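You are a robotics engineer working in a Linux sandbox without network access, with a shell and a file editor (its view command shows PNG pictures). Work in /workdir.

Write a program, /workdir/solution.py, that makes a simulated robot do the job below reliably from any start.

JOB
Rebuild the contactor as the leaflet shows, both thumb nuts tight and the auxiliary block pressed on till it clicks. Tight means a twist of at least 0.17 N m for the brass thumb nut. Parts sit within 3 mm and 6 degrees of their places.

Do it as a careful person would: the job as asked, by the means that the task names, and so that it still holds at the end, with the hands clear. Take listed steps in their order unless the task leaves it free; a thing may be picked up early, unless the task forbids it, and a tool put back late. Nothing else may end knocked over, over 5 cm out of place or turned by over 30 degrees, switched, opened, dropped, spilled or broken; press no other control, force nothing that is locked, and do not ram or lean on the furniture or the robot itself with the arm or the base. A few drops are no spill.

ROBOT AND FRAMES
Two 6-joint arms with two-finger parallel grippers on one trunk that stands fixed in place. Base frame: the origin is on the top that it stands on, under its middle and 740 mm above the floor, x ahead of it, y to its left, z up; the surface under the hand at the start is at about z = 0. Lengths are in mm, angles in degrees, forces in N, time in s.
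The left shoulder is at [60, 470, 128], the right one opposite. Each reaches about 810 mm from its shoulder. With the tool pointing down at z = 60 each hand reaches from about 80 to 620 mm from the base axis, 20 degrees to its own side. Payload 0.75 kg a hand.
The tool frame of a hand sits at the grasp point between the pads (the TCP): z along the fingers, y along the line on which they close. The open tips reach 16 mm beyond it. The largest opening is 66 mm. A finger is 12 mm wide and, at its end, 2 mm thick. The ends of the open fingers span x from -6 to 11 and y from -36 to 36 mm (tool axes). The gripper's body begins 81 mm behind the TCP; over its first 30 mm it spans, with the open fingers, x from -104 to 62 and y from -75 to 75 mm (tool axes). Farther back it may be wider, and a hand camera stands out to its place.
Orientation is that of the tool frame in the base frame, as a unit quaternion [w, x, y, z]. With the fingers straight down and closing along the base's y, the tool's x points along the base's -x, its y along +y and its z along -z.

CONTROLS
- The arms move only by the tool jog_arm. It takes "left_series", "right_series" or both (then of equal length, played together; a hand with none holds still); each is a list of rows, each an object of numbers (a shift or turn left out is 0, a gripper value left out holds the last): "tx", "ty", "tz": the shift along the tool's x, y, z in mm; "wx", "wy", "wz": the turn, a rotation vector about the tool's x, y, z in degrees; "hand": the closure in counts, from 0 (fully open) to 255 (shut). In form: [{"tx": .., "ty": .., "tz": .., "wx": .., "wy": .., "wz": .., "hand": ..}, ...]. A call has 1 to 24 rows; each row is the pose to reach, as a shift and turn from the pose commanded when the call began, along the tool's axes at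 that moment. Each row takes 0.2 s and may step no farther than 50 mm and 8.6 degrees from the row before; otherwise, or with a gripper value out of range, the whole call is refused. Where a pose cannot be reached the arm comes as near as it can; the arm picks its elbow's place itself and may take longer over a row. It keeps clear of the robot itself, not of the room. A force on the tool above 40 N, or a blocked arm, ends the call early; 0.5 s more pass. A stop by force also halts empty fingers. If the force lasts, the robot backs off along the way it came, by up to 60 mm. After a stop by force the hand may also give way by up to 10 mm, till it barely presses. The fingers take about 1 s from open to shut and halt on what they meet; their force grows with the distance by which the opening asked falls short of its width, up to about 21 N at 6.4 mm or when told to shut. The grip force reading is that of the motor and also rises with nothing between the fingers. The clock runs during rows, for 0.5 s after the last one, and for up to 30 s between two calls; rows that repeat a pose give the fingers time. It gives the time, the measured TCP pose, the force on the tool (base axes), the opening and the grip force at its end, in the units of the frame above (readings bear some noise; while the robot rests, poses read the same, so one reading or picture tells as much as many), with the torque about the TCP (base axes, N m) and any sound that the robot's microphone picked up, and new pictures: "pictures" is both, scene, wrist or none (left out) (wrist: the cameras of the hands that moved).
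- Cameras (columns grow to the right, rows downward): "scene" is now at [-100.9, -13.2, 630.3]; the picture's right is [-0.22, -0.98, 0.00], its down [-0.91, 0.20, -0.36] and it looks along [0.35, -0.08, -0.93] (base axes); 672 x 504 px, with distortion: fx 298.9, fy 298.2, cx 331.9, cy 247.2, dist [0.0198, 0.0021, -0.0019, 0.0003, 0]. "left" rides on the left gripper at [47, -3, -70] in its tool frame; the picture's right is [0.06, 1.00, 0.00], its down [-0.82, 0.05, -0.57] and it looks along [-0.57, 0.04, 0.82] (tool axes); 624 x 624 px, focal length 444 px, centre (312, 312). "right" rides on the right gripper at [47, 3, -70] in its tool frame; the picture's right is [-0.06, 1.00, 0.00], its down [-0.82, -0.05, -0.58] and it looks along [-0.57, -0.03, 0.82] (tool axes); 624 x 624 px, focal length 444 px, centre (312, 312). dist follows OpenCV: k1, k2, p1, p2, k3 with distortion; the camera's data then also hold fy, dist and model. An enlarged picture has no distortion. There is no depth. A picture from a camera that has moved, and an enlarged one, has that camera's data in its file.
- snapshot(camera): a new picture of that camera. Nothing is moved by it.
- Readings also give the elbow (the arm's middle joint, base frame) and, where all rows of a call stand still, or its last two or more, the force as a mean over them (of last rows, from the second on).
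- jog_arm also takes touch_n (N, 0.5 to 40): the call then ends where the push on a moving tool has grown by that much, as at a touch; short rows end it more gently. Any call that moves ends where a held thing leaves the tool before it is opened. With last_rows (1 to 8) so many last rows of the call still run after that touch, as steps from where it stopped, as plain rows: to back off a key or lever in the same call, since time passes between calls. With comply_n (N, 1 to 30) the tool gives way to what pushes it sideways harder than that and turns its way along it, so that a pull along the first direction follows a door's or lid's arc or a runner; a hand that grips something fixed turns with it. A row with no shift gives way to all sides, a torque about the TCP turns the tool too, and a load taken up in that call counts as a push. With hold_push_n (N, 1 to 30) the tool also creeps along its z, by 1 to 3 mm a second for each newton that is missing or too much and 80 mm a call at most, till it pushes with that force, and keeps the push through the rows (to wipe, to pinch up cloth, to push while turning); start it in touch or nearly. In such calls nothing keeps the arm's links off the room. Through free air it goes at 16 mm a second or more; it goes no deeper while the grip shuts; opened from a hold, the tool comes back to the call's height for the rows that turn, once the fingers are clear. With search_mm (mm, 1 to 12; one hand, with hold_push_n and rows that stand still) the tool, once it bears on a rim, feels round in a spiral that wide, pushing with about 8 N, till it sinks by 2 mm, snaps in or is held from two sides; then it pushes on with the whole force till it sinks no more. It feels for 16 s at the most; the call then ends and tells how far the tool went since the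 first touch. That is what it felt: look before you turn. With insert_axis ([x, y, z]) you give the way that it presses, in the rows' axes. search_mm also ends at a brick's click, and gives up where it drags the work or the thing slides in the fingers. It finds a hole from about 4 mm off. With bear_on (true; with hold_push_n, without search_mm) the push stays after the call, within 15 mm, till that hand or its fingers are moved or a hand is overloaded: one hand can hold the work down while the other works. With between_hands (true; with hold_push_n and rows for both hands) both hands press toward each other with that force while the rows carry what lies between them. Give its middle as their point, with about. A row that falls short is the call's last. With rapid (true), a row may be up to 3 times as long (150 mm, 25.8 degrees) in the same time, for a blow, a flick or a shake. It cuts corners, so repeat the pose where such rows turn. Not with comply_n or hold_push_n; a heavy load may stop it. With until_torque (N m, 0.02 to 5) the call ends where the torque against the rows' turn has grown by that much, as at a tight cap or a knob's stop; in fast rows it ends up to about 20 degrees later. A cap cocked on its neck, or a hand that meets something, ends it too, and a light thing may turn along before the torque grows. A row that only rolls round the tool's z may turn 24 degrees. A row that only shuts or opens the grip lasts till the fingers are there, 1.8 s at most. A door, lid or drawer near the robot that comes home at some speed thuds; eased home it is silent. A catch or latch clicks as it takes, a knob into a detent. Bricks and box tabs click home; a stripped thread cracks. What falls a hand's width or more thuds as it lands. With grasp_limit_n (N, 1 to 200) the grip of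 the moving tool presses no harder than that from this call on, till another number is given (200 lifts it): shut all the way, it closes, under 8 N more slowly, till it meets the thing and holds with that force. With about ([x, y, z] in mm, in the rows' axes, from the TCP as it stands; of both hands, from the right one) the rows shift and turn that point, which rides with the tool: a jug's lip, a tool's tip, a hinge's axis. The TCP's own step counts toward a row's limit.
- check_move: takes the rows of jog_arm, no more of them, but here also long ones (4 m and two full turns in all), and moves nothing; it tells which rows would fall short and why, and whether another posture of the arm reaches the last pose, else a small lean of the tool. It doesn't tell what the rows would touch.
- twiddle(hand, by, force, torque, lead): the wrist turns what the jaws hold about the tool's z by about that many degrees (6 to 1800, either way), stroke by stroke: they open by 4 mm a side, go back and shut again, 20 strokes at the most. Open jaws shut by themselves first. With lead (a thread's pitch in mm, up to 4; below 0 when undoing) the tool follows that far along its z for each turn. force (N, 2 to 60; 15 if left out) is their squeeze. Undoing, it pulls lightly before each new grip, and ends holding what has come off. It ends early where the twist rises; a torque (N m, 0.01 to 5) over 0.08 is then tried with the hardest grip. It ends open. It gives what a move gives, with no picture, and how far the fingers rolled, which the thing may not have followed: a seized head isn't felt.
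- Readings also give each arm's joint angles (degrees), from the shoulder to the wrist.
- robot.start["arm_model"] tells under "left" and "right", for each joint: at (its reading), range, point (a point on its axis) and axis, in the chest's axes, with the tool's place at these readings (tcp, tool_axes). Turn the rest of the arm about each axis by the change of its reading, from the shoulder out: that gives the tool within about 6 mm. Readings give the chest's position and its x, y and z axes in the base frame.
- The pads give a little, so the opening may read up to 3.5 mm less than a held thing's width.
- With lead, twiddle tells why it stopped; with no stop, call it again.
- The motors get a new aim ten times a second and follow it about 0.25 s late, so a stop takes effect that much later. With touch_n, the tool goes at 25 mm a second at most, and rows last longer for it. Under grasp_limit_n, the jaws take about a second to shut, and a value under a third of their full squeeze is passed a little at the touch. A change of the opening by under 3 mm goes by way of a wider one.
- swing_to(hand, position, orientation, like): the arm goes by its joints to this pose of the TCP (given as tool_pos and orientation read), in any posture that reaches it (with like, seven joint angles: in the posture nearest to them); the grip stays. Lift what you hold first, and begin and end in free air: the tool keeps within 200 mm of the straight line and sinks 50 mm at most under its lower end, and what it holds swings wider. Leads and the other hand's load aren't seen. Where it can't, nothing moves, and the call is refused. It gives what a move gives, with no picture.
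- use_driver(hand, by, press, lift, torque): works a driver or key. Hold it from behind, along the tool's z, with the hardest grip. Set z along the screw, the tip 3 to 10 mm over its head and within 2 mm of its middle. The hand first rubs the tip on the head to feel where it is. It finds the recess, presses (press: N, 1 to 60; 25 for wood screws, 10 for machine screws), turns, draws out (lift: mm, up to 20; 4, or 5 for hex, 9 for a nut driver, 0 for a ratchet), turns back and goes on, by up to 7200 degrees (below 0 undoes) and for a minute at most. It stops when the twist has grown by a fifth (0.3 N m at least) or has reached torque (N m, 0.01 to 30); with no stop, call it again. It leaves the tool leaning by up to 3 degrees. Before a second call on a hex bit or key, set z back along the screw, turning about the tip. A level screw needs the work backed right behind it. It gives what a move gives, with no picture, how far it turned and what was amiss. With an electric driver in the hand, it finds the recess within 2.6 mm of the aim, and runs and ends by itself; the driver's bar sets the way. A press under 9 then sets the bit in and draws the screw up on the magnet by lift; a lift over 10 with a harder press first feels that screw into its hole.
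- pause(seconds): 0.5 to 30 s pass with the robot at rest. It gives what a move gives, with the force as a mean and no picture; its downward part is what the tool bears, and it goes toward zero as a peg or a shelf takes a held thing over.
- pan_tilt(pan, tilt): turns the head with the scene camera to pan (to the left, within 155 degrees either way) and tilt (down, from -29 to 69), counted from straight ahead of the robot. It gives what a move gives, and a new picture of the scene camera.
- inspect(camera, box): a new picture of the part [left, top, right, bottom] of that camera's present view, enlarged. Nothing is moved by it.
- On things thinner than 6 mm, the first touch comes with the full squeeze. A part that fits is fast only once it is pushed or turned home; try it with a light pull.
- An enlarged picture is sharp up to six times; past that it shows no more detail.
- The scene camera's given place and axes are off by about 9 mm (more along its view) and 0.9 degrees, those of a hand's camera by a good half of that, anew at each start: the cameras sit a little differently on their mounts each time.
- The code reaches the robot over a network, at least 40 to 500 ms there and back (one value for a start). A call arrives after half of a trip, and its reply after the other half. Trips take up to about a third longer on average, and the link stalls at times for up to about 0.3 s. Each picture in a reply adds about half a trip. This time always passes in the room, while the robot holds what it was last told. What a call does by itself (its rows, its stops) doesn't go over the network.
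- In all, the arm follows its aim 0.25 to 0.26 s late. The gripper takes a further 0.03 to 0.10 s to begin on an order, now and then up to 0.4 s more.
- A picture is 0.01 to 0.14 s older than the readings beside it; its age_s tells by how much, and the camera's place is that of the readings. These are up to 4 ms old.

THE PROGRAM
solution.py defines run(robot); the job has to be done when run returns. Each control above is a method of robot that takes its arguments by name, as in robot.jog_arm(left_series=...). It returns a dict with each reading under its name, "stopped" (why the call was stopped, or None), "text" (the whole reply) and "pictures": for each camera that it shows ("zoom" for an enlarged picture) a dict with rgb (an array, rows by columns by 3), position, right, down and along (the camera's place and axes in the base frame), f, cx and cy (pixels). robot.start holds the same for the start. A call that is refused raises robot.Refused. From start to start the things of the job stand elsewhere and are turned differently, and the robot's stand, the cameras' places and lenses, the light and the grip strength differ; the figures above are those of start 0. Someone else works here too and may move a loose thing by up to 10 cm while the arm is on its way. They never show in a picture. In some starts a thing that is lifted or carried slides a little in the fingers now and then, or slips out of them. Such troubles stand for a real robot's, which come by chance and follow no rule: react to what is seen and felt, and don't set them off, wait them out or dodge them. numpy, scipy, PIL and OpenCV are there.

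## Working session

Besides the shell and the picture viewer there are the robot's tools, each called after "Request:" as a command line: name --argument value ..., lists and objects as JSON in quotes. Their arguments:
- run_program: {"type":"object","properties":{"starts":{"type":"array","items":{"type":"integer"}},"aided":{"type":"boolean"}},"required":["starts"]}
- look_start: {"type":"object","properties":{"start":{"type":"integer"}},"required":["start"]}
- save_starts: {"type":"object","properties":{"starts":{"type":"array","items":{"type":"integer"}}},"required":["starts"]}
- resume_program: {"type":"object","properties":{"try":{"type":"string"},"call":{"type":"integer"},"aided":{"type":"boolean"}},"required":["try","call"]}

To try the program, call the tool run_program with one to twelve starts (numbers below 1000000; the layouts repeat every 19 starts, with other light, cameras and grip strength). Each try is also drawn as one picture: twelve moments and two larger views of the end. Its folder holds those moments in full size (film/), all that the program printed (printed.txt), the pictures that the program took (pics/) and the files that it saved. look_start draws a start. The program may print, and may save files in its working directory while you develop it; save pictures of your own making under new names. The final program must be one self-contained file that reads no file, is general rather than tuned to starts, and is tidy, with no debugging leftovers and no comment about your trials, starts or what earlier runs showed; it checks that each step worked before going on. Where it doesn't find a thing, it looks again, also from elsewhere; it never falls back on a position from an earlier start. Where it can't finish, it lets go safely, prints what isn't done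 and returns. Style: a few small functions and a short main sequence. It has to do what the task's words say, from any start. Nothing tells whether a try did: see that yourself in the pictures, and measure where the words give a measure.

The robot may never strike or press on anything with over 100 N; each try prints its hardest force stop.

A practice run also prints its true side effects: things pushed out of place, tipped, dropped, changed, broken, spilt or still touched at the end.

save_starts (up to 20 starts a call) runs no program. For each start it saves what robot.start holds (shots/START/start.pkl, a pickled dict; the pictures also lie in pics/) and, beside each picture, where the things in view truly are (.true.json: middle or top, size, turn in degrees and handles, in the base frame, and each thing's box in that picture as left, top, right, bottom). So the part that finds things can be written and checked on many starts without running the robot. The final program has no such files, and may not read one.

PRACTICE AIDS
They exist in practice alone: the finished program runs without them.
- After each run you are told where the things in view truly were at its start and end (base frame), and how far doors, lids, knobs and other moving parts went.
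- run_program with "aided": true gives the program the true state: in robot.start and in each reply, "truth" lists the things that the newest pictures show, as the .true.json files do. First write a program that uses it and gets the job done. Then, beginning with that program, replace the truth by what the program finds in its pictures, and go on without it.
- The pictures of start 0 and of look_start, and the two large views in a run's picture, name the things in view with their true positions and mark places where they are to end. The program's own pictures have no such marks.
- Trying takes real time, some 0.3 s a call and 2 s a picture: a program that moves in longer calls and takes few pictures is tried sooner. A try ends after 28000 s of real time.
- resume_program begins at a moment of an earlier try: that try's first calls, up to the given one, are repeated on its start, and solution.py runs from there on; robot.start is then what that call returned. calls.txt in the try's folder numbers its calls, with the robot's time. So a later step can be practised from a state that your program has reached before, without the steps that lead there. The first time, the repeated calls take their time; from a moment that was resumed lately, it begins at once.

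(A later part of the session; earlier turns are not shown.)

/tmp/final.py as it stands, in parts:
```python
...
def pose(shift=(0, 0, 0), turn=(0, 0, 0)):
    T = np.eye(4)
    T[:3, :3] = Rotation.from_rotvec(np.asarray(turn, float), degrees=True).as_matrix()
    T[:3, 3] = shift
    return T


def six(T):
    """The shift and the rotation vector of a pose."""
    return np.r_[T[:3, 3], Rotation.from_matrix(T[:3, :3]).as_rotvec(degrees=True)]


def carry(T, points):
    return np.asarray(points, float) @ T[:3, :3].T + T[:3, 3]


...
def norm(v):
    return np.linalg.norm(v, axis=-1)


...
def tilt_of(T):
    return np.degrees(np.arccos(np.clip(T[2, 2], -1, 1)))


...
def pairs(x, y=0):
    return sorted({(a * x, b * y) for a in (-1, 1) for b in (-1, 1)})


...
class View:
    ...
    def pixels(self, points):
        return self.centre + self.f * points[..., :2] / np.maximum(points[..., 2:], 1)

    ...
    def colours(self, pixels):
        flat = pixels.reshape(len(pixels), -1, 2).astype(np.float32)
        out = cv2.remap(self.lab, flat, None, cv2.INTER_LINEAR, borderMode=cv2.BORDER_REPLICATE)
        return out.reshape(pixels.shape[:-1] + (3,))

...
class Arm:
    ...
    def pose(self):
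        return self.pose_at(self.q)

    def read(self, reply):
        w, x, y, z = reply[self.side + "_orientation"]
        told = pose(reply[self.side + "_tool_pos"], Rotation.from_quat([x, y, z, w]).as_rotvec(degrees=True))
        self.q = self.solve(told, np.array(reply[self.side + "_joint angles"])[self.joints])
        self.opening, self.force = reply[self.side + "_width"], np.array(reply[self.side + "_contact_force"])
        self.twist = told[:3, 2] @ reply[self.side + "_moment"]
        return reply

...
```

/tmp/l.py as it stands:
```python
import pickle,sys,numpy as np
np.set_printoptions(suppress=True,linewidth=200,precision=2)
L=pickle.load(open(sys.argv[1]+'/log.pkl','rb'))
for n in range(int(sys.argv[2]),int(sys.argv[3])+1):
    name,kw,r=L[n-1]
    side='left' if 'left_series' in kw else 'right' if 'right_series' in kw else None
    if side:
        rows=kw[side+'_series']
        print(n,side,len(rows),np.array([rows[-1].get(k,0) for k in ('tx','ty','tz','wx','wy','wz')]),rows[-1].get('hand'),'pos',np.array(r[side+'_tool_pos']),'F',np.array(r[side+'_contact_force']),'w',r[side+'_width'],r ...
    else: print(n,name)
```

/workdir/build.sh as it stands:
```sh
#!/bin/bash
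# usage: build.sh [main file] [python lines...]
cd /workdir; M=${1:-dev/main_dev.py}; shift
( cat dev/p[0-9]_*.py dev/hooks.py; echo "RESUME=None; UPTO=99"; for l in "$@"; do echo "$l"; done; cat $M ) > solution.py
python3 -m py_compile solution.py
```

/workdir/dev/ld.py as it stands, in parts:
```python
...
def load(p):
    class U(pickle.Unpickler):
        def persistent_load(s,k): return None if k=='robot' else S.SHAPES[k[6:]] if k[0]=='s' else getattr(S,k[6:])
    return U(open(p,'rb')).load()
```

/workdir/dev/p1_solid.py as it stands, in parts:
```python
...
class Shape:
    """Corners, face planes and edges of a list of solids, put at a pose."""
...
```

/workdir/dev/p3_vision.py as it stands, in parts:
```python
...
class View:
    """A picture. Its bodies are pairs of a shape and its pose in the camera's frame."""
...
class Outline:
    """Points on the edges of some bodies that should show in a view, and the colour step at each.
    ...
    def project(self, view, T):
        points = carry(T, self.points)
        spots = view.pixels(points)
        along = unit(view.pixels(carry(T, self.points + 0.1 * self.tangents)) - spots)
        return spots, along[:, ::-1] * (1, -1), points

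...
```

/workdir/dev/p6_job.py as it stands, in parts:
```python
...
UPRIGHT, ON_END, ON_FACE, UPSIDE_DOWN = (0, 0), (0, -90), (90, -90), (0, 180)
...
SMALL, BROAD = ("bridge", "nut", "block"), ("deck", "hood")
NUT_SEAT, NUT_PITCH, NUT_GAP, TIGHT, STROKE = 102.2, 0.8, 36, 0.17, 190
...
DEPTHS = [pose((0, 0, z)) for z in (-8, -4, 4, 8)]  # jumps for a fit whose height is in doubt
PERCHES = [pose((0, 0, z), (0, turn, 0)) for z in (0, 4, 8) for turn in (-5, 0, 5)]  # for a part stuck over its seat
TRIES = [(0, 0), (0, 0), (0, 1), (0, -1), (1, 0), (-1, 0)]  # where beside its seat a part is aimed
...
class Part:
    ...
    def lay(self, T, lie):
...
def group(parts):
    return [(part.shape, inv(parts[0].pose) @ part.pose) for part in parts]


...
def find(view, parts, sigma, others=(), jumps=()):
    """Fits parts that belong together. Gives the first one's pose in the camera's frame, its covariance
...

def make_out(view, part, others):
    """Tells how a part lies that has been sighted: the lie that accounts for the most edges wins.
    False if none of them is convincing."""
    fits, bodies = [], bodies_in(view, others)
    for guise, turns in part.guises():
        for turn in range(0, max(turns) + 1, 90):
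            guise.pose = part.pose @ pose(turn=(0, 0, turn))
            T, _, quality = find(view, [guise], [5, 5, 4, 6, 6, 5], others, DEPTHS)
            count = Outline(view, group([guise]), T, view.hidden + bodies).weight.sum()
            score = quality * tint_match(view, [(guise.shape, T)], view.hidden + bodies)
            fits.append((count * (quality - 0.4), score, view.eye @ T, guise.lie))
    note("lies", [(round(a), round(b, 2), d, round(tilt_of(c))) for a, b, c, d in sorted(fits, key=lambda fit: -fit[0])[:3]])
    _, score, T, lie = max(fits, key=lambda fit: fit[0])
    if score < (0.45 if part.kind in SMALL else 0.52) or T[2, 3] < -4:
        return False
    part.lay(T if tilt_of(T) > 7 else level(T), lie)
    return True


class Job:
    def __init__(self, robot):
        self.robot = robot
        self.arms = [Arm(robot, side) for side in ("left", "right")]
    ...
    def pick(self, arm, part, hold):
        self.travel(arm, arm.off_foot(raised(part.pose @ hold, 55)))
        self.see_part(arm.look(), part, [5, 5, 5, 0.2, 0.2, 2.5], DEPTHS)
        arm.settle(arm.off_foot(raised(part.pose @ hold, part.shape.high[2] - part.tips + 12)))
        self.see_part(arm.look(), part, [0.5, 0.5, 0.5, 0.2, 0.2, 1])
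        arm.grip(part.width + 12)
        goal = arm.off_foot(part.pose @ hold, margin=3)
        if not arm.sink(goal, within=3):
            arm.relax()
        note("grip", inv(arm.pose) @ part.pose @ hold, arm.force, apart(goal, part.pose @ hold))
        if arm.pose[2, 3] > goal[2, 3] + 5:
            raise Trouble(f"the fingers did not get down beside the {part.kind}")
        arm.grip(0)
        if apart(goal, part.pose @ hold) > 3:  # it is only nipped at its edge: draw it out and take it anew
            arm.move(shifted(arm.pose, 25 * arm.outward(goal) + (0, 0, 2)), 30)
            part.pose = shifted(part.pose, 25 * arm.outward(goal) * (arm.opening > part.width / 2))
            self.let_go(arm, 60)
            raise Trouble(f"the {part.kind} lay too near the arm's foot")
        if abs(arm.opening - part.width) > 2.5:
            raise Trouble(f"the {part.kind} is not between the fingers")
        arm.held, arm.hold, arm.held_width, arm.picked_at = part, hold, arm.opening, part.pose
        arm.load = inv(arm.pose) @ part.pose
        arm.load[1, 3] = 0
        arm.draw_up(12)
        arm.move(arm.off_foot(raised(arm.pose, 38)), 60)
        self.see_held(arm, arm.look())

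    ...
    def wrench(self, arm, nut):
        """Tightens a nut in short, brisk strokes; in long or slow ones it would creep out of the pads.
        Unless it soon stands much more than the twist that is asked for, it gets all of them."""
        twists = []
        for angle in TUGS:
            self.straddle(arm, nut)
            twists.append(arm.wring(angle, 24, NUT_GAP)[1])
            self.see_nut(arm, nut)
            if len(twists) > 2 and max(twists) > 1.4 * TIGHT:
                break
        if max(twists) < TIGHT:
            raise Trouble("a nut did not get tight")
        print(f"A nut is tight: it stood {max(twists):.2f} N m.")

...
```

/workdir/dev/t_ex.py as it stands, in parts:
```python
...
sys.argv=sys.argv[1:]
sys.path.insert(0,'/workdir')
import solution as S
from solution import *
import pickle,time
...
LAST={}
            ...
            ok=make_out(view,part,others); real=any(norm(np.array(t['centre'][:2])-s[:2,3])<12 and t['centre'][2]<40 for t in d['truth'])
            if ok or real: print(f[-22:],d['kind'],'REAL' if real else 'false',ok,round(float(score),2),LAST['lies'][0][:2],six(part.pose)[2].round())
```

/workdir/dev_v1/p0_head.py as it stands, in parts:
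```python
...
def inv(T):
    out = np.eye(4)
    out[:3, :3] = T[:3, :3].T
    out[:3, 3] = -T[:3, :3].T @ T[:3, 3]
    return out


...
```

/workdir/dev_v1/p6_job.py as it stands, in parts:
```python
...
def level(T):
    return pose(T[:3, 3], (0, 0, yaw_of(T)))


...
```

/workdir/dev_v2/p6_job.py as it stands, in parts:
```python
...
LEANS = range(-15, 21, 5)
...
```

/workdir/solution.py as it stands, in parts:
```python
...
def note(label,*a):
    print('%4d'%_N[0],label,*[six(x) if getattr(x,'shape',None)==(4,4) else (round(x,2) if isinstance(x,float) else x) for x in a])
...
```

```bash
cd /workdir && cp -r dev dev_v8 && cp solution.py dev/hooked_sol.py && cat > /tmp/ex.py <<'E'
import pickle,glob,numpy as np,cv2
ims=[]
for f in sorted(glob.glob('runs/0*/ex_*.pkl')):
    d=pickle.load(open(f,'rb'))
    if d['kind']!='coil' or not d['truth']: continue
    t=d['truth'][0]
    if np.hypot(*(np.array(t['centre'][:2])-d['T'][:2,3]))>45: continue
    print(len(ims),f,t['centre'],t['yaw'],t['tilt'],t['foot_top_z'])
    p=np.linalg.inv(d['eye'])@np.r_[t['centre'],1]; u=(d['centre']+d['f']*p[:2]/p[2]).astype(int)
    im=np.pad(d['rgb'],((150,150),(150,150),(0,0)))[u[1]:u[1]+300,u[0]:u[0]+300].copy()
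    cv2.putText(im,str(len(ims)),(3,20),0,.7,(255,255,0),2)
    ims.append(im)
while len(ims)%5: ims.append(ims[0]*0)
cv2.imwrite('/tmp/coils.png',np.vstack([np.hstack(ims[i:i+5]) for i in range(0,len(ims),5)])[...,::-1])
E
python3 /tmp/ex.py
```

```text
0 runs/036_start27/ex_0119.pkl [102.0, 276.0, 21.0] -109.0 0 [10.0, 32.0]
1 runs/038_start34/ex_0113.pkl [76.0, 296.0, 21.0] -95.0 0 [10.0, 32.0]
2 runs/039_start19/ex_0132.pkl [265.0, -6.0, 11.0] -1.0 180 [0.0, 22.0]
3 runs/039_start19/ex_0171.pkl [266.0, -10.0, 11.0] -1.0 180 [0.0, 22.0]
4 runs/039_start19/ex_0175.pkl [266.0, -10.0, 11.0] -1.0 180 [0.0, 22.0]
5 runs/039_start19/ex_0179.pkl [266.0, -10.0, 11.0] -1.0 180 [0.0, 22.0]
6 runs/039_start20/ex_0131.pkl [81.0, 203.0, 34.0] -84.0 90 [10.0, 58.0]
7 runs/039_start20/ex_0167.pkl [81.0, 204.0, 34.0] -84.0 90 [10.0, 58.0]
8 runs/039_start20/ex_0199.pkl [81.0, 205.0, 34.0] -84.0 90 [10.0, 58.0]
9 runs/039_start20/ex_0233.pkl [81.0, 205.0, 34.0] -85.0 90 [10.0, 58.0]
10 runs/039_start20/ex_0266.pkl [81.0, 205.0, 34.0] -85.0 90 [10.0, 58.0]
11 runs/039_start20/ex_0298.pkl [81.0, 206.0, 34.0] -85.0 90 [10.0, 58.0]
12 runs/039_start20/ex_0330.pkl [80.0, 208.0, 34.0] -84.0 90 [10.0, 58.0]
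13 runs/039_start20/ex_0364.pkl [81.0, 206.0, 34.0] -84.0 90 [10.0, 58.0]
14 runs/039_start20/ex_0397.pkl [81.0, 205.0, 34.0] -84.0 90 [10.0, 58.0]
15 runs/039_start22/ex_0128.pkl [139.0, 163.0, 18.0] -80.0 17 [0.0, 37.0]
16 runs/039_start22/ex_0157.pkl [140.0, 161.0, 18.0] -83.0 17 [0.0, 35.0]
17 runs/039_start22/ex_0181.pkl [140.0, 161.0, 18.0] -83.0 17 [0.0, 35.0]
18 runs/039_start22/ex_0207.pkl [140.0, 161.0, 18.0] -83.0 17 [0.0, 35.0]
19 runs/039_start22/ex_0233.pkl [140.0, 161.0, 18.0] -83.0 17 [0.0, 35.0]
20 runs/039_start22/ex_0252.pkl [140.0, 161.0, 18.0] -83.0 17 [0.0, 35.0]
21 runs/039_start22/ex_0271.pkl [140.0, 161.0, 18.0] -83.0 17 [0.0, 35.0]
22 runs/039_start22/ex_0297.pkl [140.0, 161.0, 18.0] -83.0 17 [0.0, 35.0]
23 runs/039_start22/ex_0316.pkl [140.0, 161.0, 18.0] -83.0 17 [0.0, 35.0]
```

View /tmp/coils.png

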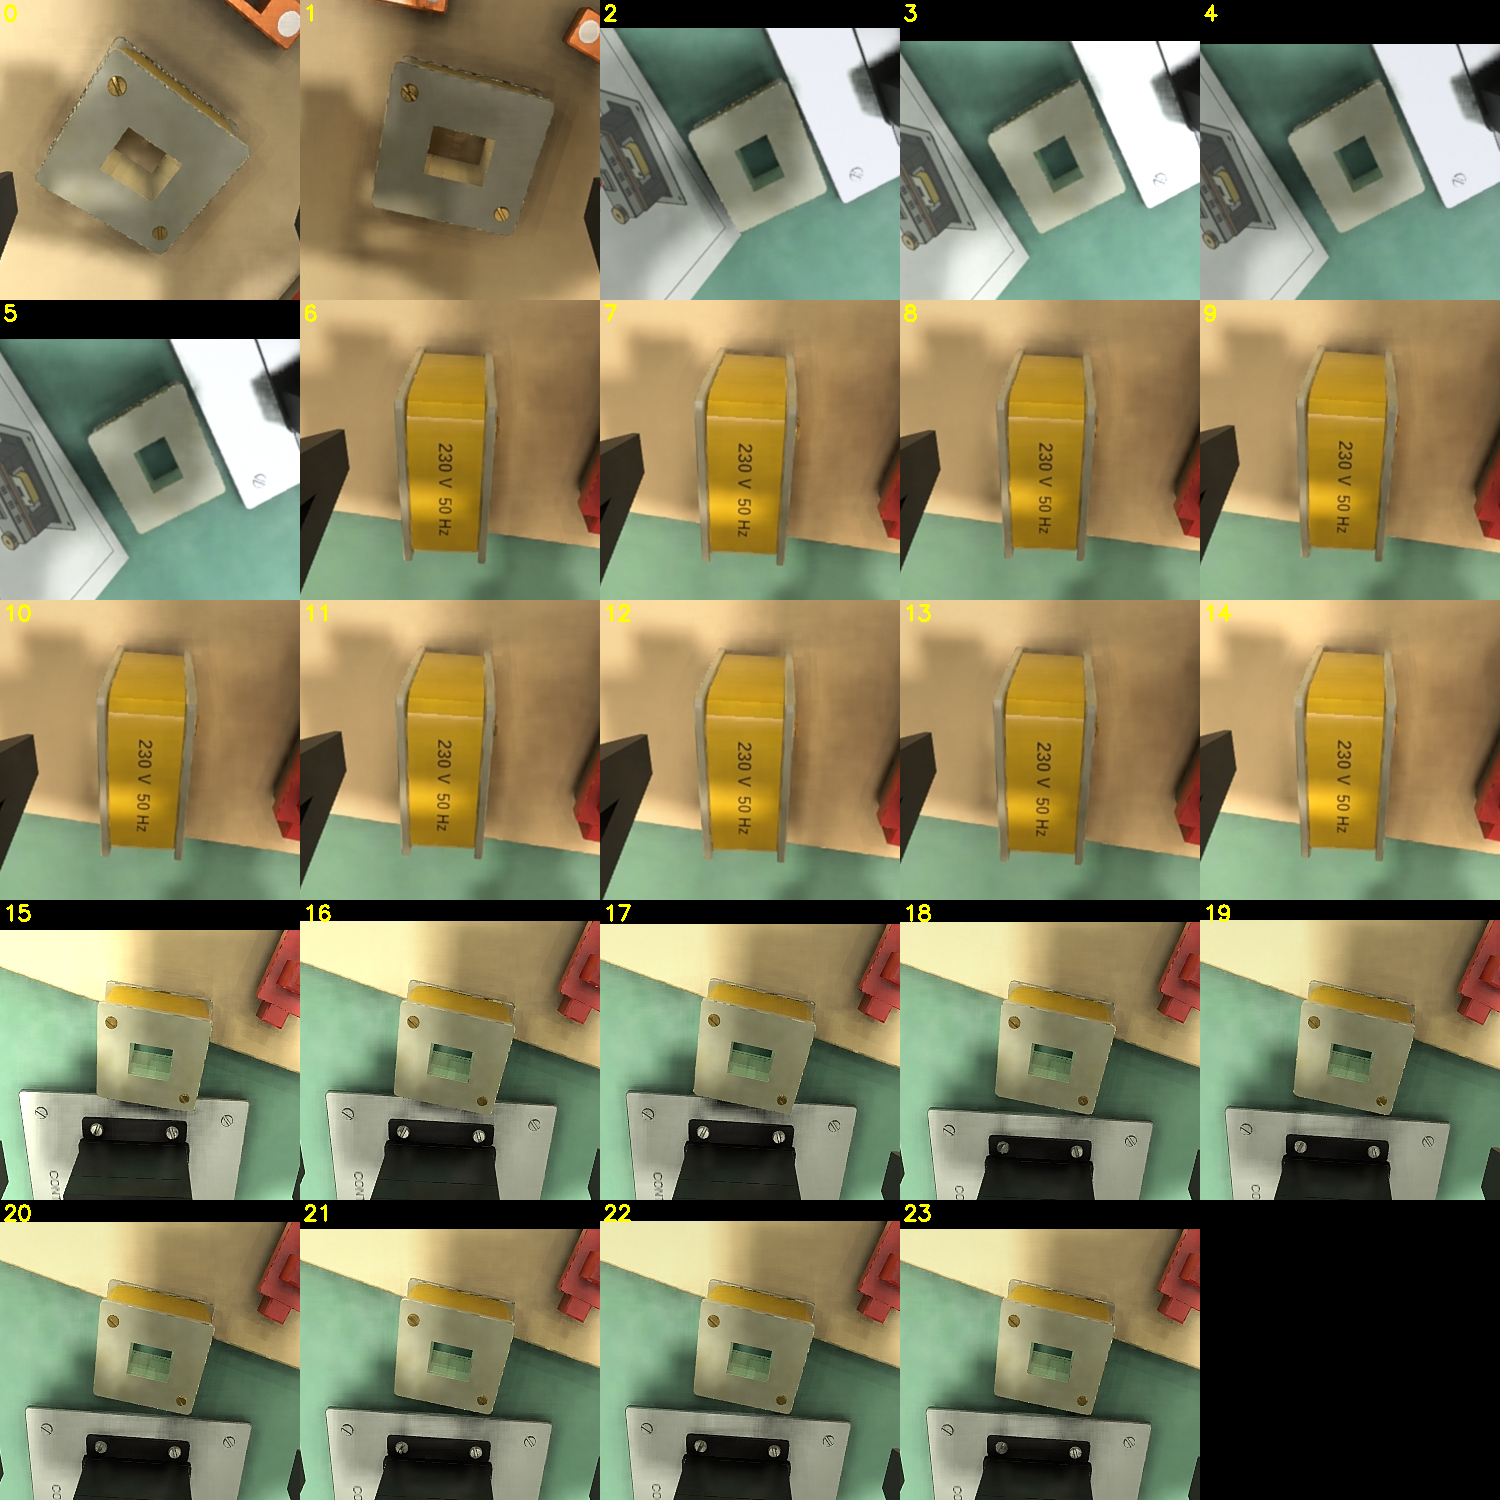

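```bash
cd /workdir && grep -v -e " sink" -e "   fit" runs/039_start20/printed.txt | sed -n '/DROP/,$p' | cut -c1-220 | head -30; echo; grep -v -e " sink" -e "   fit" runs/039_start19/printed.txt | sed -n '/DROP/,$p' | cut -c1-220 | head -26; python3 /tmp/l.py runs/039_start20 148 153 | cut -c1-250
```

```text
 114 DROP coil ((50, 0, 0), 25)
Mishap: dev drop.
 117 mishap TRUE coil 81 203 foot 10 tilt 90 yaw -84
 128 search base 0.71 [   0.06   -0.04    1.61   -0.     -0.   -179.99]
 128 from the head [(0.66, array([  85.49,  209.43,   -7.74, -174.35])), (0.33, array([301.08,   7.24,   6.46,   3.01])), (0.23, array([  50.2 ,   17.3 ,    4.47, -160.45]))]
 131 EXAMINE coil [  85.49  209.43   -7.74   -0.     -0.   -174.35] [([81.0, 203.0, 34.0], -84.0, 90)]
 131 sighted 0.56 [  81.46  197.63    3.5    -0.     -0.   -173.96]
 131 lies [(45, 0.57, (0, -90), 1), (44, 0.56, (0, -90), 1), (38, 0.54, (90, -90), 1)]
 131 lean 0
 150 grip [-0.71  0.63  0.14 -0.08 -0.19 -0.05] [ 1.1 -0.8  1.4] 0.0
Mishap: the coil is not between the fingers.
 152 mishap TRUE coil 81 204 foot 10 tilt 90 yaw -84
 164 search base 0.69 [  0.09  -0.03   1.57   0.     0.   180.  ]
 164 from the head [(0.67, array([  85.36,  209.75,   -7.37, -174.36])), (0.31, array([301.91,   8.74,   7.59,  93.03])), (0.23, array([  50.01,   17.32,    5.05, -160.29]))]
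 167 EXAMINE coil [  85.36  209.75   -7.37   -0.     -0.   -174.36] [([81.0, 204.0, 34.0], -84.0, 90)]
 167 sighted 0.55 [ 80.29 197.96   3.23   0.     0.     5.99]
 167 lies [(44, 0.56, (0, -90), 1), (42, 0.55, (0, -90), 1), (37, 0.53, (90, -90), 1)]
 182 grip [ 0.42 -0.67 -1.12  0.18 -0.23  0.24] [0.  0.8 1.3] 0.0
Mishap: the coil is not between the fingers.
 184 mishap TRUE coil 81 204 foot 10 tilt 90 yaw -84
 196 search base 0.69 [   0.08   -0.04    1.64   -0.     -0.   -179.99]
 196 from the head [(0.68, array([  84.78,  210.79,   -6.63, -173.96])), (0.32, array([308.03, 138.52,  18.16, -11.39])), (0.31, array([301.79,   8.74,   7.83,  93.05]))]
 199 EXAMINE coil [  84.78  210.79   -6.63   -0.     -0.   -173.96] [([81.0, 205.0, 34.0], -84.0, 90)]
 199 sighted 0.57 [ 80.04 199.15   2.65   0.     0.     6.07]
 199 lies [(47, 0.57, (0, -90), 0), (45, 0.57, (0, -90), 0), (35, 0.53, (90, -90), 1)]
 199 lean 0
 216 grip [-0.16  0.3   0.39  0.02  0.02 -0.13] [-0.6 -0.8  2.2] 0.0
Mishap: the coil is not between the fingers.
 218 mishap TRUE coil 81 205 foot 10 tilt 90 yaw -85
 230 search base 0.7 [   0.07   -0.03    1.55   -0.     -0.   -179.99]

 116 DROP coil mid
 118 TEXT heard: thud
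Mishap: dev drop.
 119 mishap TRUE coil 265 -6 foot 0 tilt 180 yaw -1
 129 search base 0.79 [   0.     -0.1    -0.24   -0.     -0.   -179.97]
 129 from the head [(0.82, array([265.12,  -3.31,  -3.36,  -0.84])), (0.32, array([ 153.65, -335.07,    6.6 ,  -89.07])), (0.31, array([171.83, 132.61,  11.11, 166.31]))]
 132 EXAMINE coil [265.12  -3.31  -3.36   0.     0.    -0.84] [([265.0, -6.0, 11.0], -1.0, 180)]
 132 sighted 0.77 [263.01  -1.52  -0.6    0.     0.    -0.75]
 132 lies [(117, 0.88, (0, 180), 1), (106, 0.8, (0, 0), 1), (33, 0.59, (0, 180), 18)]
 132 lean -15
 149 grip [ 0.82 -0.63 -1.35  0.31  0.16 -0.15] [-2.4 -2.7  3.6] 0.0
 152 STOPPED jog_arm stopped in row 5 (right hand): the held thing left the tool; the commanded pose is now the measured one
Mishap: the coil left the fingers.
 153 mishap TRUE coil 266 -10 foot 0 tilt 180 yaw -1
 165 search base 0.79 [   0.01   -0.08   -0.33   -0.     -0.   -179.96]
 167 chi 0.65
 167 seated 0.41 [-0.22 -3.58  8.41 -1.12  5.01 -0.15]
 167 from the head [(0.82, array([266.97,  -6.74,  -4.16,  -0.17])), (0.57, array([ 107.69, -206.07,    7.65,  175.11])), (0.33, array([171.5 , 132.26,  11.72, 165.87]))]
 171 EXAMINE coil [264.76  -4.66  45.51  -0.82   0.58  -1.02] [([266.0, -10.0, 11.0], -1.0, 180)]
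 171 sighted 0.34 [264.29 -24.97  39.51   0.     0.    91.83]
 171 lies [(11, 0.45, (0, 180), 1), (6, 0.43, (0, 0), 4), (2, 0.41, (0, 0), 2)]
 175 EXAMINE coil [264.76  -4.66  49.02  -0.82   0.58  -1.02] [([266.0, -10.0, 11.0], -1.0, 180)]
 175 sighted 0.38 [263.5   -8.24  39.82   0.     0.    91.74]
 175 lies [(17, 0.47, (0, 180), 6), (10, 0.45, (0, 180), 12), (9, 0.43, (0, 0), 6)]
 179 EXAMINE coil [266.97  -6.74  -4.16   0.     0.    -0.17] [([266.0, -10.0, 11.0], -1.0, 180)]
 179 sighted 0.83 [265.03  -4.95  -1.08   0.     0.   179.77]
148 left 1 [ 0.82 -0.61  1.48  0.01  0.18 -0.12] None pos [ 73.5 196.8  37.5] F [-0.2 -1.8  1.5] w 60.3 0.0 t 263.8
149 left 1 [ 0.61 -0.58  1.47  0.08  0.18 -0.18] None pos [ 75. 198.  36.] F [ 0.7 -0.9  1.8] w 60.3 0.1 t 264.6
150 left 1 [-0.38  0.04  1.47 -0.04 -0.11 -0.03] None pos [ 75.1 198.5  34.1] F [ 1.1 -0.8  1.4] w 60.3 0.1 t 265.3
151 left 2 [0 0 0 0 0 0] 255.0 pos [ 75.1 198.4  33.6] F [-0.3 -0.1  3.2] w 44.5 20.5 t 267.0
152 snapshot
153 left 2 [0 0 0 0 0 0] 44.43181818181817 pos [ 75.  199.4  33. ] F [0.  0.8 2.4] w 54.5 0.1 t 268.3
```

```bash
cd /workdir && python3 - <<'E'
p='dev/p6_job.py'; s=open(p).read()
s=s.replace('''def make_out(view, part, others):''','''def shows_terminals(view, T):
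    """Whether the upper flange of a coil at this pose has brass in two opposite corners."""
    patch = np.array([(x, y, 0) for x in range(-3, 4) for y in range(-3, 4)])
    spots = np.array([view.pixels(carry(inv(view.eye) @ T, patch + (*at, 22))) for at in pairs(15, 18)])
    tints = np.percentile(view.colours(spots)[..., 1:].sum(-1), 90, axis=1)
    note("terminals", tints)
    return abs(tints @ (1, -1, -1, 1)) > 25


def make_out(view, part, others):''')
s=s.replace('''        return False
    part.lay(T if tilt_of(T) > 7 else level(T), lie)
    return True
''','''        return False
    if part.kind == "coil" and lie in (UPRIGHT, UPSIDE_DOWN):
        lie = UPRIGHT if shows_terminals(view, T) else UPSIDE_DOWN
    part.lay(T, lie)
    T = view.eye @ find(view, [part], [5, 5, 4, 6, 6, 1], others, LEANS)[0]
    part.pose = T if tilt_of(T) > 7 else level(part.pose)
    return True
''')
s=s.replace('''PERCHES =''','''LEANS = [pose(turn=(x, y, 0)) for x, y in pairs(10) + pairs(0, 10)]  # for a part that may lean on an edge
PERCHES =''')
s=s.replace("if abs(arm.opening - part.width) > 2.5:","if abs(arm.opening - part.width) > max(2.5, 0.1 * part.width):")
open(p,'w').write(s)
p='dev/t_ex.py'; s=open(p).read()
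s=s.replace("import solution as S\nfrom solution import *","import hooked as S\nfrom hooked import *").replace("'/workdir'","'/tmp'")
s=s.replace("LAST['lies'][0][:2],six(part.pose)[2].round())","part.lie,LAST.pop('terminals',''),six(part.pose)[2].round(),round(tilt_of(part.pose)),'true',[(t['foot_top_z'][0],t['tilt']) for t in d['truth'] if norm(np.array(t['centre'][:2])-s[:2,3])<12])")
open(p,'w').write(s)
E
./build.sh dev/main_exp2.py && cp solution.py /tmp/hooked.py && python3 final.py && time python3 dev/t_ex.py runs/036_start27/ex*.pkl runs/038_start34/ex*.pkl runs/039_start19/ex*.pkl runs/039_start22/ex*.pkl runs/039_start20/ex_01*.pkl
```

```text
unused: ['_', '__init__', 'run']
undefined: ['Rotation', 'cv2', 'inv', 'np', 'refusal', 'trouble']
long: [] lines 1417
36_start27/ex_0119.pkl coil REAL True 0.61 (0, 0) (array([41.98, 19.04, 15.34, 55.66], dtype=float32),) 10.0 0 true [(10.0, 0)]
38_start34/ex_0113.pkl coil REAL True 0.7 (0, 0) (array([65.18, 21.13, 17.32, 48.61], dtype=float32),) 10.0 0 true [(10.0, 0)]
39_start19/ex_0132.pkl coil REAL True 0.77 (0, 180) (array([ 7.6 ,  7.27,  8.46, 10.29], dtype=float32),) -0.0 0 true [(0.0, 180)]
39_start19/ex_0175.pkl coil REAL False 0.38 (0, 0)  40.0 0 true [(0.0, 180)]
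39_start19/ex_0179.pkl coil REAL True 0.83 (0, 180) (array([10.43,  9.19,  7.73,  8.59], dtype=float32),) 1.0 0 true [(0.0, 180)]
39_start19/ex_0317.pkl armature REAL True 0.77 (0, 0)  9.0 0 true [(10.0, 0)]
39_start19/ex_0351.pkl armature REAL True 0.71 (90, -90)  10.0 0 true [(10.0, 90)]
39_start19/ex_0414.pkl armature REAL True 0.75 (0, 0)  10.0 0 true [(10.0, 0)]
39_start22/ex_0128.pkl coil REAL True 0.45 (0, 180) (array([20.45, 18.8 , 24.71, 21.11], dtype=float32),) 6.0 0 true [(0.0, 17)]
39_start22/ex_0157.pkl coil REAL True 0.42 (0, 0) (array([19.12, 16.95, 57.4 , 20.7 ], dtype=float32),) 6.0 12 true [(0.0, 17)]
39_start22/ex_0181.pkl coil REAL True 0.42 (0, 0) (array([19.1 , 16.19, 53.86, 21.21], dtype=float32),) 6.0 12 true [(0.0, 17)]
39_start22/ex_0207.pkl coil REAL True 0.44 (0, 0) (array([18.85, 16.9 , 55.96, 19.76], dtype=float32),) 3.0 0 true [(0.0, 17)]
39_start22/ex_0233.pkl coil REAL True 0.43 (0, 0) (array([18.78, 16.78, 52.85, 19.35], dtype=float32),) 7.0 9 true [(0.0, 17)]
39_start22/ex_0252.pkl coil REAL True 0.44 (0, 0) (array([37.35, 22.07, 18.56, 57.71], dtype=float32),) 5.0 10 true [(0.0, 17)]
39_start22/ex_0271.pkl coil REAL True 0.44 (0, 180) (array([19.1 , 18.95, 21.96, 22.03], dtype=float32),) 1.0 0 true [(0.0, 17)]
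39_start22/ex_0297.pkl coil REAL True 0.42 (0, 0) (array([34.8 , 21.93, 18.53, 53.96], dtype=float32),) 4.0 10 true [(0.0, 17)]
39_start22/ex_0316.pkl coil REAL True 0.45 (0, 0) (array([18.26, 16.78, 54.38, 21.22], dtype=float32),) 6.0 7 true [(0.0, 17)]
39_start20/ex_0131.pkl coil REAL True 0.56 (0, -90)  4.0 0 true [(10.0, 90)]
39_start20/ex_0167.pkl coil REAL True 0.55 (0, -90)  4.0 0 true [(10.0, 90)]
39_start20/ex_0199.pkl coil REAL True 0.57 (0, -90)  3.0 0 true [(10.0, 90)]
real	5m4.008s
user	5m3.605s
sys	0m1.043s
```

```bash
cd /workdir && cat > /tmp/t2.py <<'E'
import sys,glob
sys.path.insert(0,'/tmp')
import hooked as S
from hooked import *
import pickle,time
S._SAVE=False
S.note=lambda l,*a: None
ims=[]
for f in sys.argv[1:]:
    d=pickle.load(open(f,'rb'))
    e=d['eye']; view=View(dict(rgb=d['rgb'],f=d['f'],cx=d['centre'][0]+.5,cy=d['centre'][1]+.5,position=e[:3,3],right=e[:3,0],down=e[:3,1],along=e[:3,2]))
    view.eye,view.doubt,view.hidden=e,d['doubt'],[(Shape(s),a) for s,a in d['hidden']]
    others=[Part(k,T,l) for k,T,l in d['others']]; t=d['truth'][0]
    for turn in (0,90):
      part=Part('coil',pose((*t['centre'][:2],5),(0,0,t['yaw']+turn)))
      for jumps in (DEPTHS,[pose((0,0,22+z),(x,y,0))@pose((0,0,-22)) for x,y in pairs(14)+pairs(0,14) for z in (0,)]+DEPTHS):
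        t0=time.time()
        T,_,q=find(view,[part],[5,5,4,6,6,5],others,jumps)
        print(f[-11:],turn,len(jumps),round(q,2),six(view.eye@T).round(1),round(tilt_of(view.eye@T)),round(time.time()-t0,1))
        im=d['rgb'].copy(); ol=Outline(view,group([part]),T,[],4)
        for p in ol.project(view,T)[0]: cv2.circle(im,(int(p[0]*16),int(p[1]*16)),12,(255,0,255),-1,cv2.LINE_AA,4)
        p=np.linalg.inv(e)@np.r_[t['centre'],1]; u=(d['centre']+d['f']*p[:2]/p[2]).astype(int)
        ims.append(cv2.resize(np.pad(im,((100,100),(100,100),(0,0)))[u[1]:u[1]+200,u[0]:u[0]+200],None,fx=1.6,fy=1.6))
cv2.imwrite('/tmp/coils.png',np.vstack([np.hstack(ims[i:i+4]) for i in range(0,len(ims),4)])[...,::-1])
E
python3 /tmp/t2.py runs/039_start22/ex_0128.pkl runs/039_start22/ex_0271.pkl
```

```text
ex_0128.pkl 0 4 0.6 [140.6 156.    7.8  -4.9  -7.3 -81. ] 8 0.6
ex_0128.pkl 0 8 0.6 [140.6 156.    7.8  -4.9  -7.3 -81. ] 8 0.5
ex_0128.pkl 90 4 0.47 [139.9 157.6   7.5  -0.4   5.4   8. ] 5 0.7
ex_0128.pkl 90 8 0.47 [139.9 157.6   7.5  -0.4   5.4   8. ] 5 0.9
ex_0271.pkl 0 4 0.61 [142.  158.2   3.9   4.8  -1.  -82.3] 4 0.8
ex_0271.pkl 0 8 0.74 [140.7 164.7   6.7  13.8  12.  -82.5] 17 1.3
ex_0271.pkl 90 4 0.38 [139.9 161.3  11.2  -2.8   4.4   5.8] 5 0.5
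ex_0271.pkl 90 8 0.38 [139.9 161.3  11.2  -2.8   4.4   5.8] 5 0.6
```

View /tmp/coils.png

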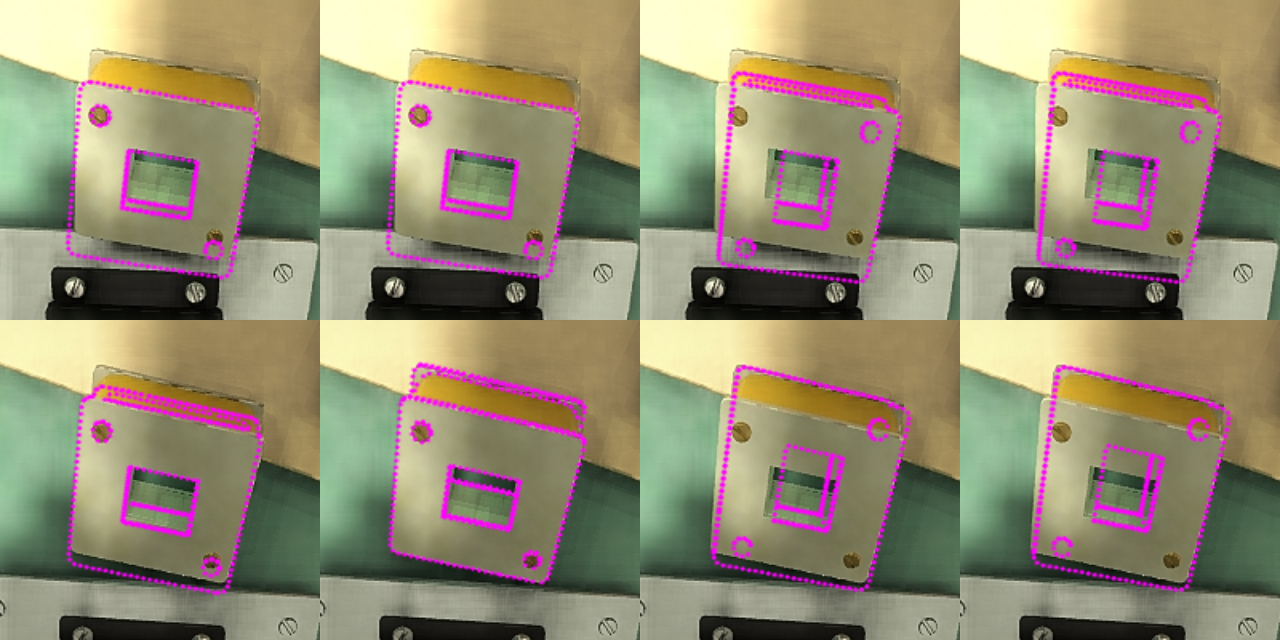

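```bash
cd /workdir && python3 - <<'E'
p='dev/p6_job.py'; s=open(p).read()
s=s.replace('''    part.lay(T, lie)
    T = view.eye @ find(view, [part], [5, 5, 4, 6, 6, 1], others, LEANS)[0]
    part.pose = T if tilt_of(T) > 7 else level(part.pose)
''','''    part.lay(T if tilt_of(T) > 7 else level(T), lie)
''')
s=s.replace('''LEANS = [pose(turn=(x, y, 0)) for x, y in pairs(10) + pairs(0, 10)]  # for a part that may lean on an edge''',
'''LEANS = [pose(turn=(*turn, 0)) for k in (12, 24) for turn in pairs(k) + pairs(0, k)]  # for a part propped on an edge''')
s=s.replace('''[5, 5, 4, 6, 6, 5], others, DEPTHS)''','''[5, 5, 4, 6, 6, 5], others, DEPTHS + LEANS * (part.kind not in SMALL))''')
s=s.replace("for x in range(-3, 4) for y in range(-3, 4)]","for x in range(-4, 5) for y in range(-4, 5)]").replace("sum(-1), 90, axis=1)","sum(-1), 95, axis=1)")
open(p,'w').write(s)
E
./build.sh dev/main_exp2.py && cp solution.py /tmp/hooked.py && python3 final.py
(python3 dev/t_ex.py runs/036_start27/ex*.pkl runs/038_start34/ex*.pkl runs/039_start19/ex*.pkl runs/039_start20/ex_0131.pkl runs/039_start35/ex*.pkl > /tmp/a.txt &  python3 dev/t_ex.py runs/039_start22/ex*.pkl > /tmp/b.txt; wait); cat /tmp/a.txt /tmp/b.txt | sed 's/, dtype=float32//'
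```

```text
unused: ['_', '__init__', 'run']
undefined: ['Rotation', 'cv2', 'inv', 'np', 'refusal', 'trouble']
long: [] lines 1415
36_start27/ex_0119.pkl coil REAL True 0.61 (0, 0) (array([42.36, 19.54, 15.76, 56.53]),) 10.0 0 true [(10.0, 0)]
38_start34/ex_0113.pkl coil REAL True 0.7 (0, 0) (array([65.2 , 22.97, 17.4 , 49.3 ]),) 10.0 0 true [(10.0, 0)]
39_start19/ex_0132.pkl coil REAL True 0.77 (0, 180) (array([ 8.25,  7.57,  8.9 , 10.36]),) -0.0 0 true [(0.0, 180)]
39_start19/ex_0171.pkl coil false True 0.34 (0, 180) (array([11.25,  9.86,  8.28,  9.6 ]),) 1.0 0 true []
39_start19/ex_0175.pkl coil REAL True 0.38 (0, 180) (array([10.2 ,  8.98,  7.69,  8.49]),) -1.0 0 true [(0.0, 180)]
39_start19/ex_0179.pkl coil REAL True 0.83 (0, 180) (array([10.71,  9.4 ,  8.13,  9.03]),) -1.0 0 true [(0.0, 180)]
39_start19/ex_0317.pkl armature REAL True 0.77 (0, 0)  9.0 0 true [(10.0, 0)]
39_start19/ex_0351.pkl armature REAL True 0.71 (90, -90)  10.0 0 true [(10.0, 90)]
39_start19/ex_0414.pkl armature REAL True 0.75 (0, 0)  10.0 0 true [(10.0, 0)]
39_start20/ex_0131.pkl coil REAL True 0.56 (0, -90)  4.0 0 true [(10.0, 90)]
39_start35/ex_0060.pkl deck REAL True 0.69 (0, 0)  10.0 0 true [(10.0, 0)]
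39_start35/ex_0185.pkl hood REAL True 0.77 (0, 0)  11.0 0 true [(10.0, 0)]
39_start35/ex_0219.pkl hood REAL True 0.83 (0, 0)  10.0 0 true [(10.0, 0)]
39_start22/ex_0128.pkl coil REAL True 0.45 (0, 0) (array([42.89, 25.46, 21.04, 62.89]),) 7.0 17 true [(0.0, 17)]
39_start22/ex_0157.pkl coil REAL True 0.42 (0, 0) (array([38.17, 23.24, 19.76, 58.19]),) 6.0 16 true [(0.0, 17)]
39_start22/ex_0181.pkl coil REAL True 0.42 (0, 0) (array([37.05, 24.14, 19.66, 53.98]),) 6.0 17 true [(0.0, 17)]
39_start22/ex_0207.pkl coil REAL True 0.44 (0, 0) (array([39.39, 22.35, 19.56, 56.08]),) 7.0 17 true [(0.0, 17)]
39_start22/ex_0233.pkl coil REAL True 0.43 (0, 0) (array([40.47, 22.77, 19.19, 53.44]),) 7.0 17 true [(0.0, 17)]
39_start22/ex_0252.pkl coil REAL True 0.44 (0, 0) (array([40.44, 23.06, 19.28, 57.8 ]),) 7.0 17 true [(0.0, 17)]
39_start22/ex_0271.pkl coil REAL True 0.44 (0, 0) (array([41.08, 23.89, 20.16, 55.18]),) 6.0 17 true [(0.0, 17)]
39_start22/ex_0297.pkl coil REAL True 0.42 (0, 0) (array([37.79, 22.79, 19.14, 54.83]),) 7.0 17 true [(0.0, 17)]
39_start22/ex_0316.pkl coil REAL True 0.45 (0, 0) (array([38.93, 22.98, 19.23, 54.41]),) 7.0 16 true [(0.0, 17)]
```

```bash
cd /workdir && cat dev/main_twist.py; for r in runs/038_start*; do echo "== $r"; grep -i -e "is tight" -e theta $r/printed.txt | cut -c1-110 | tail -30 | awk '{printf "%s | ", $0} END {print ""}' | cut -c1-900; done
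```

```text
def _rel(job,nut):
    tr=job.robot.snapshot(camera='scene').get('truth',[])
    b=[t for t in tr if 'base' in t['name']]; n=[t for t in tr if 'nut' in t['name'] and norm(np.array(t['centre'][:2])-nut.pose[:2,3])<25]
    return (int(wrap(n[0]['yaw']-b[0]['yaw'])),int(b[0]['yaw']),[int(v) for v in b[0]['centre'][:2]],n[0]['foot_top_z'][0]) if b and n else None
_run_down=Job.run_down; _wrench=Job.wrench; _wring=Arm.wring; _CUR=[]
def run_down(job,arm,nut):
    note('PUT ON',_rel(job,nut)); _run_down(job,arm,nut); note('DOWN',_rel(job,nut))
def wring(arm,angle,step,opening,**kw):
    r=_wring(arm,angle,step,opening,**kw)
    if _CUR: note('STROKE',angle,'%.2f'%r[1],'-',_rel(*_CUR))
    return r
def wrench(job,arm,nut):
    _CUR[:]=[job,nut]
    try:
        job._k=getattr(job,'_k',0)+1
        if job._k==1 and CAL:
            job.straddle(arm,nut); arm.wring(-35,10,NUT_GAP); job.see_nut(arm,nut)
            for lev in (0.02,0.06,0.1,0.14,0.18):
                job.straddle(arm,nut); arm.wring(44,2,NUT_GAP,until_torque=lev); job.see_nut(arm,nut)
        _wrench(job,arm,nut)
    finally: _CUR[:]=[]
Job.run_down=run_down; Job.wrench=wrench; Arm.wring=wring; CAL=False
_run=run
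def run(robot):
    robot=_Spy(robot)
    try:
        _run(robot)
    finally:
        _pk.dump(_LOG,open('log.pkl','wb'))
        print(' '*2500)
== runs/038_start24
A nut is tight: it stood 0.21 N m. | A nut is tight: it stood 0.24 N m. | 
== runs/038_start28
A nut is tight: it stood 0.20 N m. | A nut is tight: it stood 0.24 N m. | 
== runs/038_start32
A nut is tight: it stood 0.23 N m. | A nut is tight: it stood 0.24 N m. | 
== runs/038_start33
A nut is tight: it stood 0.22 N m. | A nut is tight: it stood 0.25 N m. | 
== runs/038_start34
A nut is tight: it stood 0.24 N m. | A nut is tight: it stood 0.19 N m. | 
== runs/038_start35

== runs/038_start36
A nut is tight: it stood 0.27 N m. | A nut is tight: it stood 0.23 N m. | 
== runs/038_start37
A nut is tight: it stood 0.33 N m. | A nut is tight: it stood 0.37 N m. | 
```

```bash
cd /workdir && for r in runs/038_start{24,28,33,34,36}; do echo "== $r"; grep -e STROKE -e "DOWN" -e "is tight" $r/printed.txt | sed -E 's/^ *[0-9]+ //; s/STROKE ([0-9]+) ([0-9.-]+) - \((-?[0-9]+),.*/\2@\3/; s/DOWN \((-?[0-9]+),.*/DOWN@\1/; s/A nut is tight: it stood/=>/' | tr '\n' ' '; echo; done
```

```text
== runs/038_start24
DOWN@-47 0.10@-49 0.20@-49 0.10@-51 0.17@-53 0.16@-53 0.18@-53 0.21@-54 0.11@-54 0.15@-54 0.21@-55 0.08@-55 0.17@-55 => 0.21 N m. DOWN@-22 0.15@-25 0.08@-27 0.20@-28 0.19@-34 0.20@-34 0.24@-35 => 0.24 N m. 
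== runs/038_start28
DOWN@-3 0.15@-15 0.15@-15 0.10@-15 0.13@-17 0.14@-17 0.03@-18 0.20@-18 0.08@-18 0.15@-19 0.15@-19 0.07@-19 0.08@-19 => 0.20 N m. DOWN@-10 0.24@-20 0.20@-20 0.06@-21 0.14@-23 0.11@-23 0.07@-23 0.13@-24 0.14@-24 0.14@-24 0.10@-25 0.17@-25 0.08@-25 => 0.24 N m. 
== runs/038_start33
DOWN@-11 0.21@-20 0.16@-22 0.13@-26 0.21@-26 0.22@-26 0.17@-28 0.17@-27 0.18@-28 0.06@-29 0.19@-30 0.15@-31 0.15@-31 => 0.22 N m. DOWN@12 0.18@2 0.16@1 0.25@-1 => 0.25 N m. 
== runs/038_start34
DOWN@21 0.24@8 0.18@7 0.13@6 => 0.24 N m. DOWN@30 0.16@21 0.10@20 0.17@16 0.16@16 0.14@15 0.10@16 0.16@15 0.14@15 0.17@14 0.12@13 0.17@13 -0.04@12 DOWN@13 0.19@12 0.18@12 0.13@12 0.18@12 0.11@12 0.10@11 -0.00@10 0.08@9 0.17@10 0.19@8 0.13@8 0.13@7 => 0.19 N m. 
== runs/038_start36
DOWN@-41 0.17@-46 0.27@-47 0.13@-49 => 0.27 N m. DOWN@-19 0.23@-30 0.22@-30 0.15@-32 0.15@-34 0.20@-34 0.10@-35 0.10@-35 0.18@-35 0.12@-35 0.12@-35 0.21@-36 0.13@-36 => 0.23 N m. 
```

```bash
cd /workdir && python3 - <<'E'
p='dev/p6_job.py'; s=open(p).read()
s=s.replace("if len(twists) > 2 and max(twists) > 1.4 * TIGHT:","if len(twists) > 2 and max(twists) > TIGHT * (1.7 if len(twists) < 6 else 1.4):")
open(p,'w').write(s)
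p='dev/p0_head.py'; s=open(p).read()
if not s.startswith('"""'):
    s='''"""Rebuilds the contactor in the leaflet's order, tightens its thumb nuts and clicks the auxiliary block on.

The parts are found by fitting their shapes to the cameras' pictures. The same fits show how far the arms'
readings are off, how a part lies in the fingers, and whether it has reached its seat."""

'''+s
open(p,'w').write(s)
E
python3 final.py && python3 -c "import solution" && grep -n -i -E "note\(|_tr\(|_keep|pickle|open\(|truth" solution.py
```

```text
unused: ['_', '__init__', 'run']
undefined: ['Rotation', 'cv2', 'inv', 'np', 'refusal', 'trouble']
long: [] lines 1420
```

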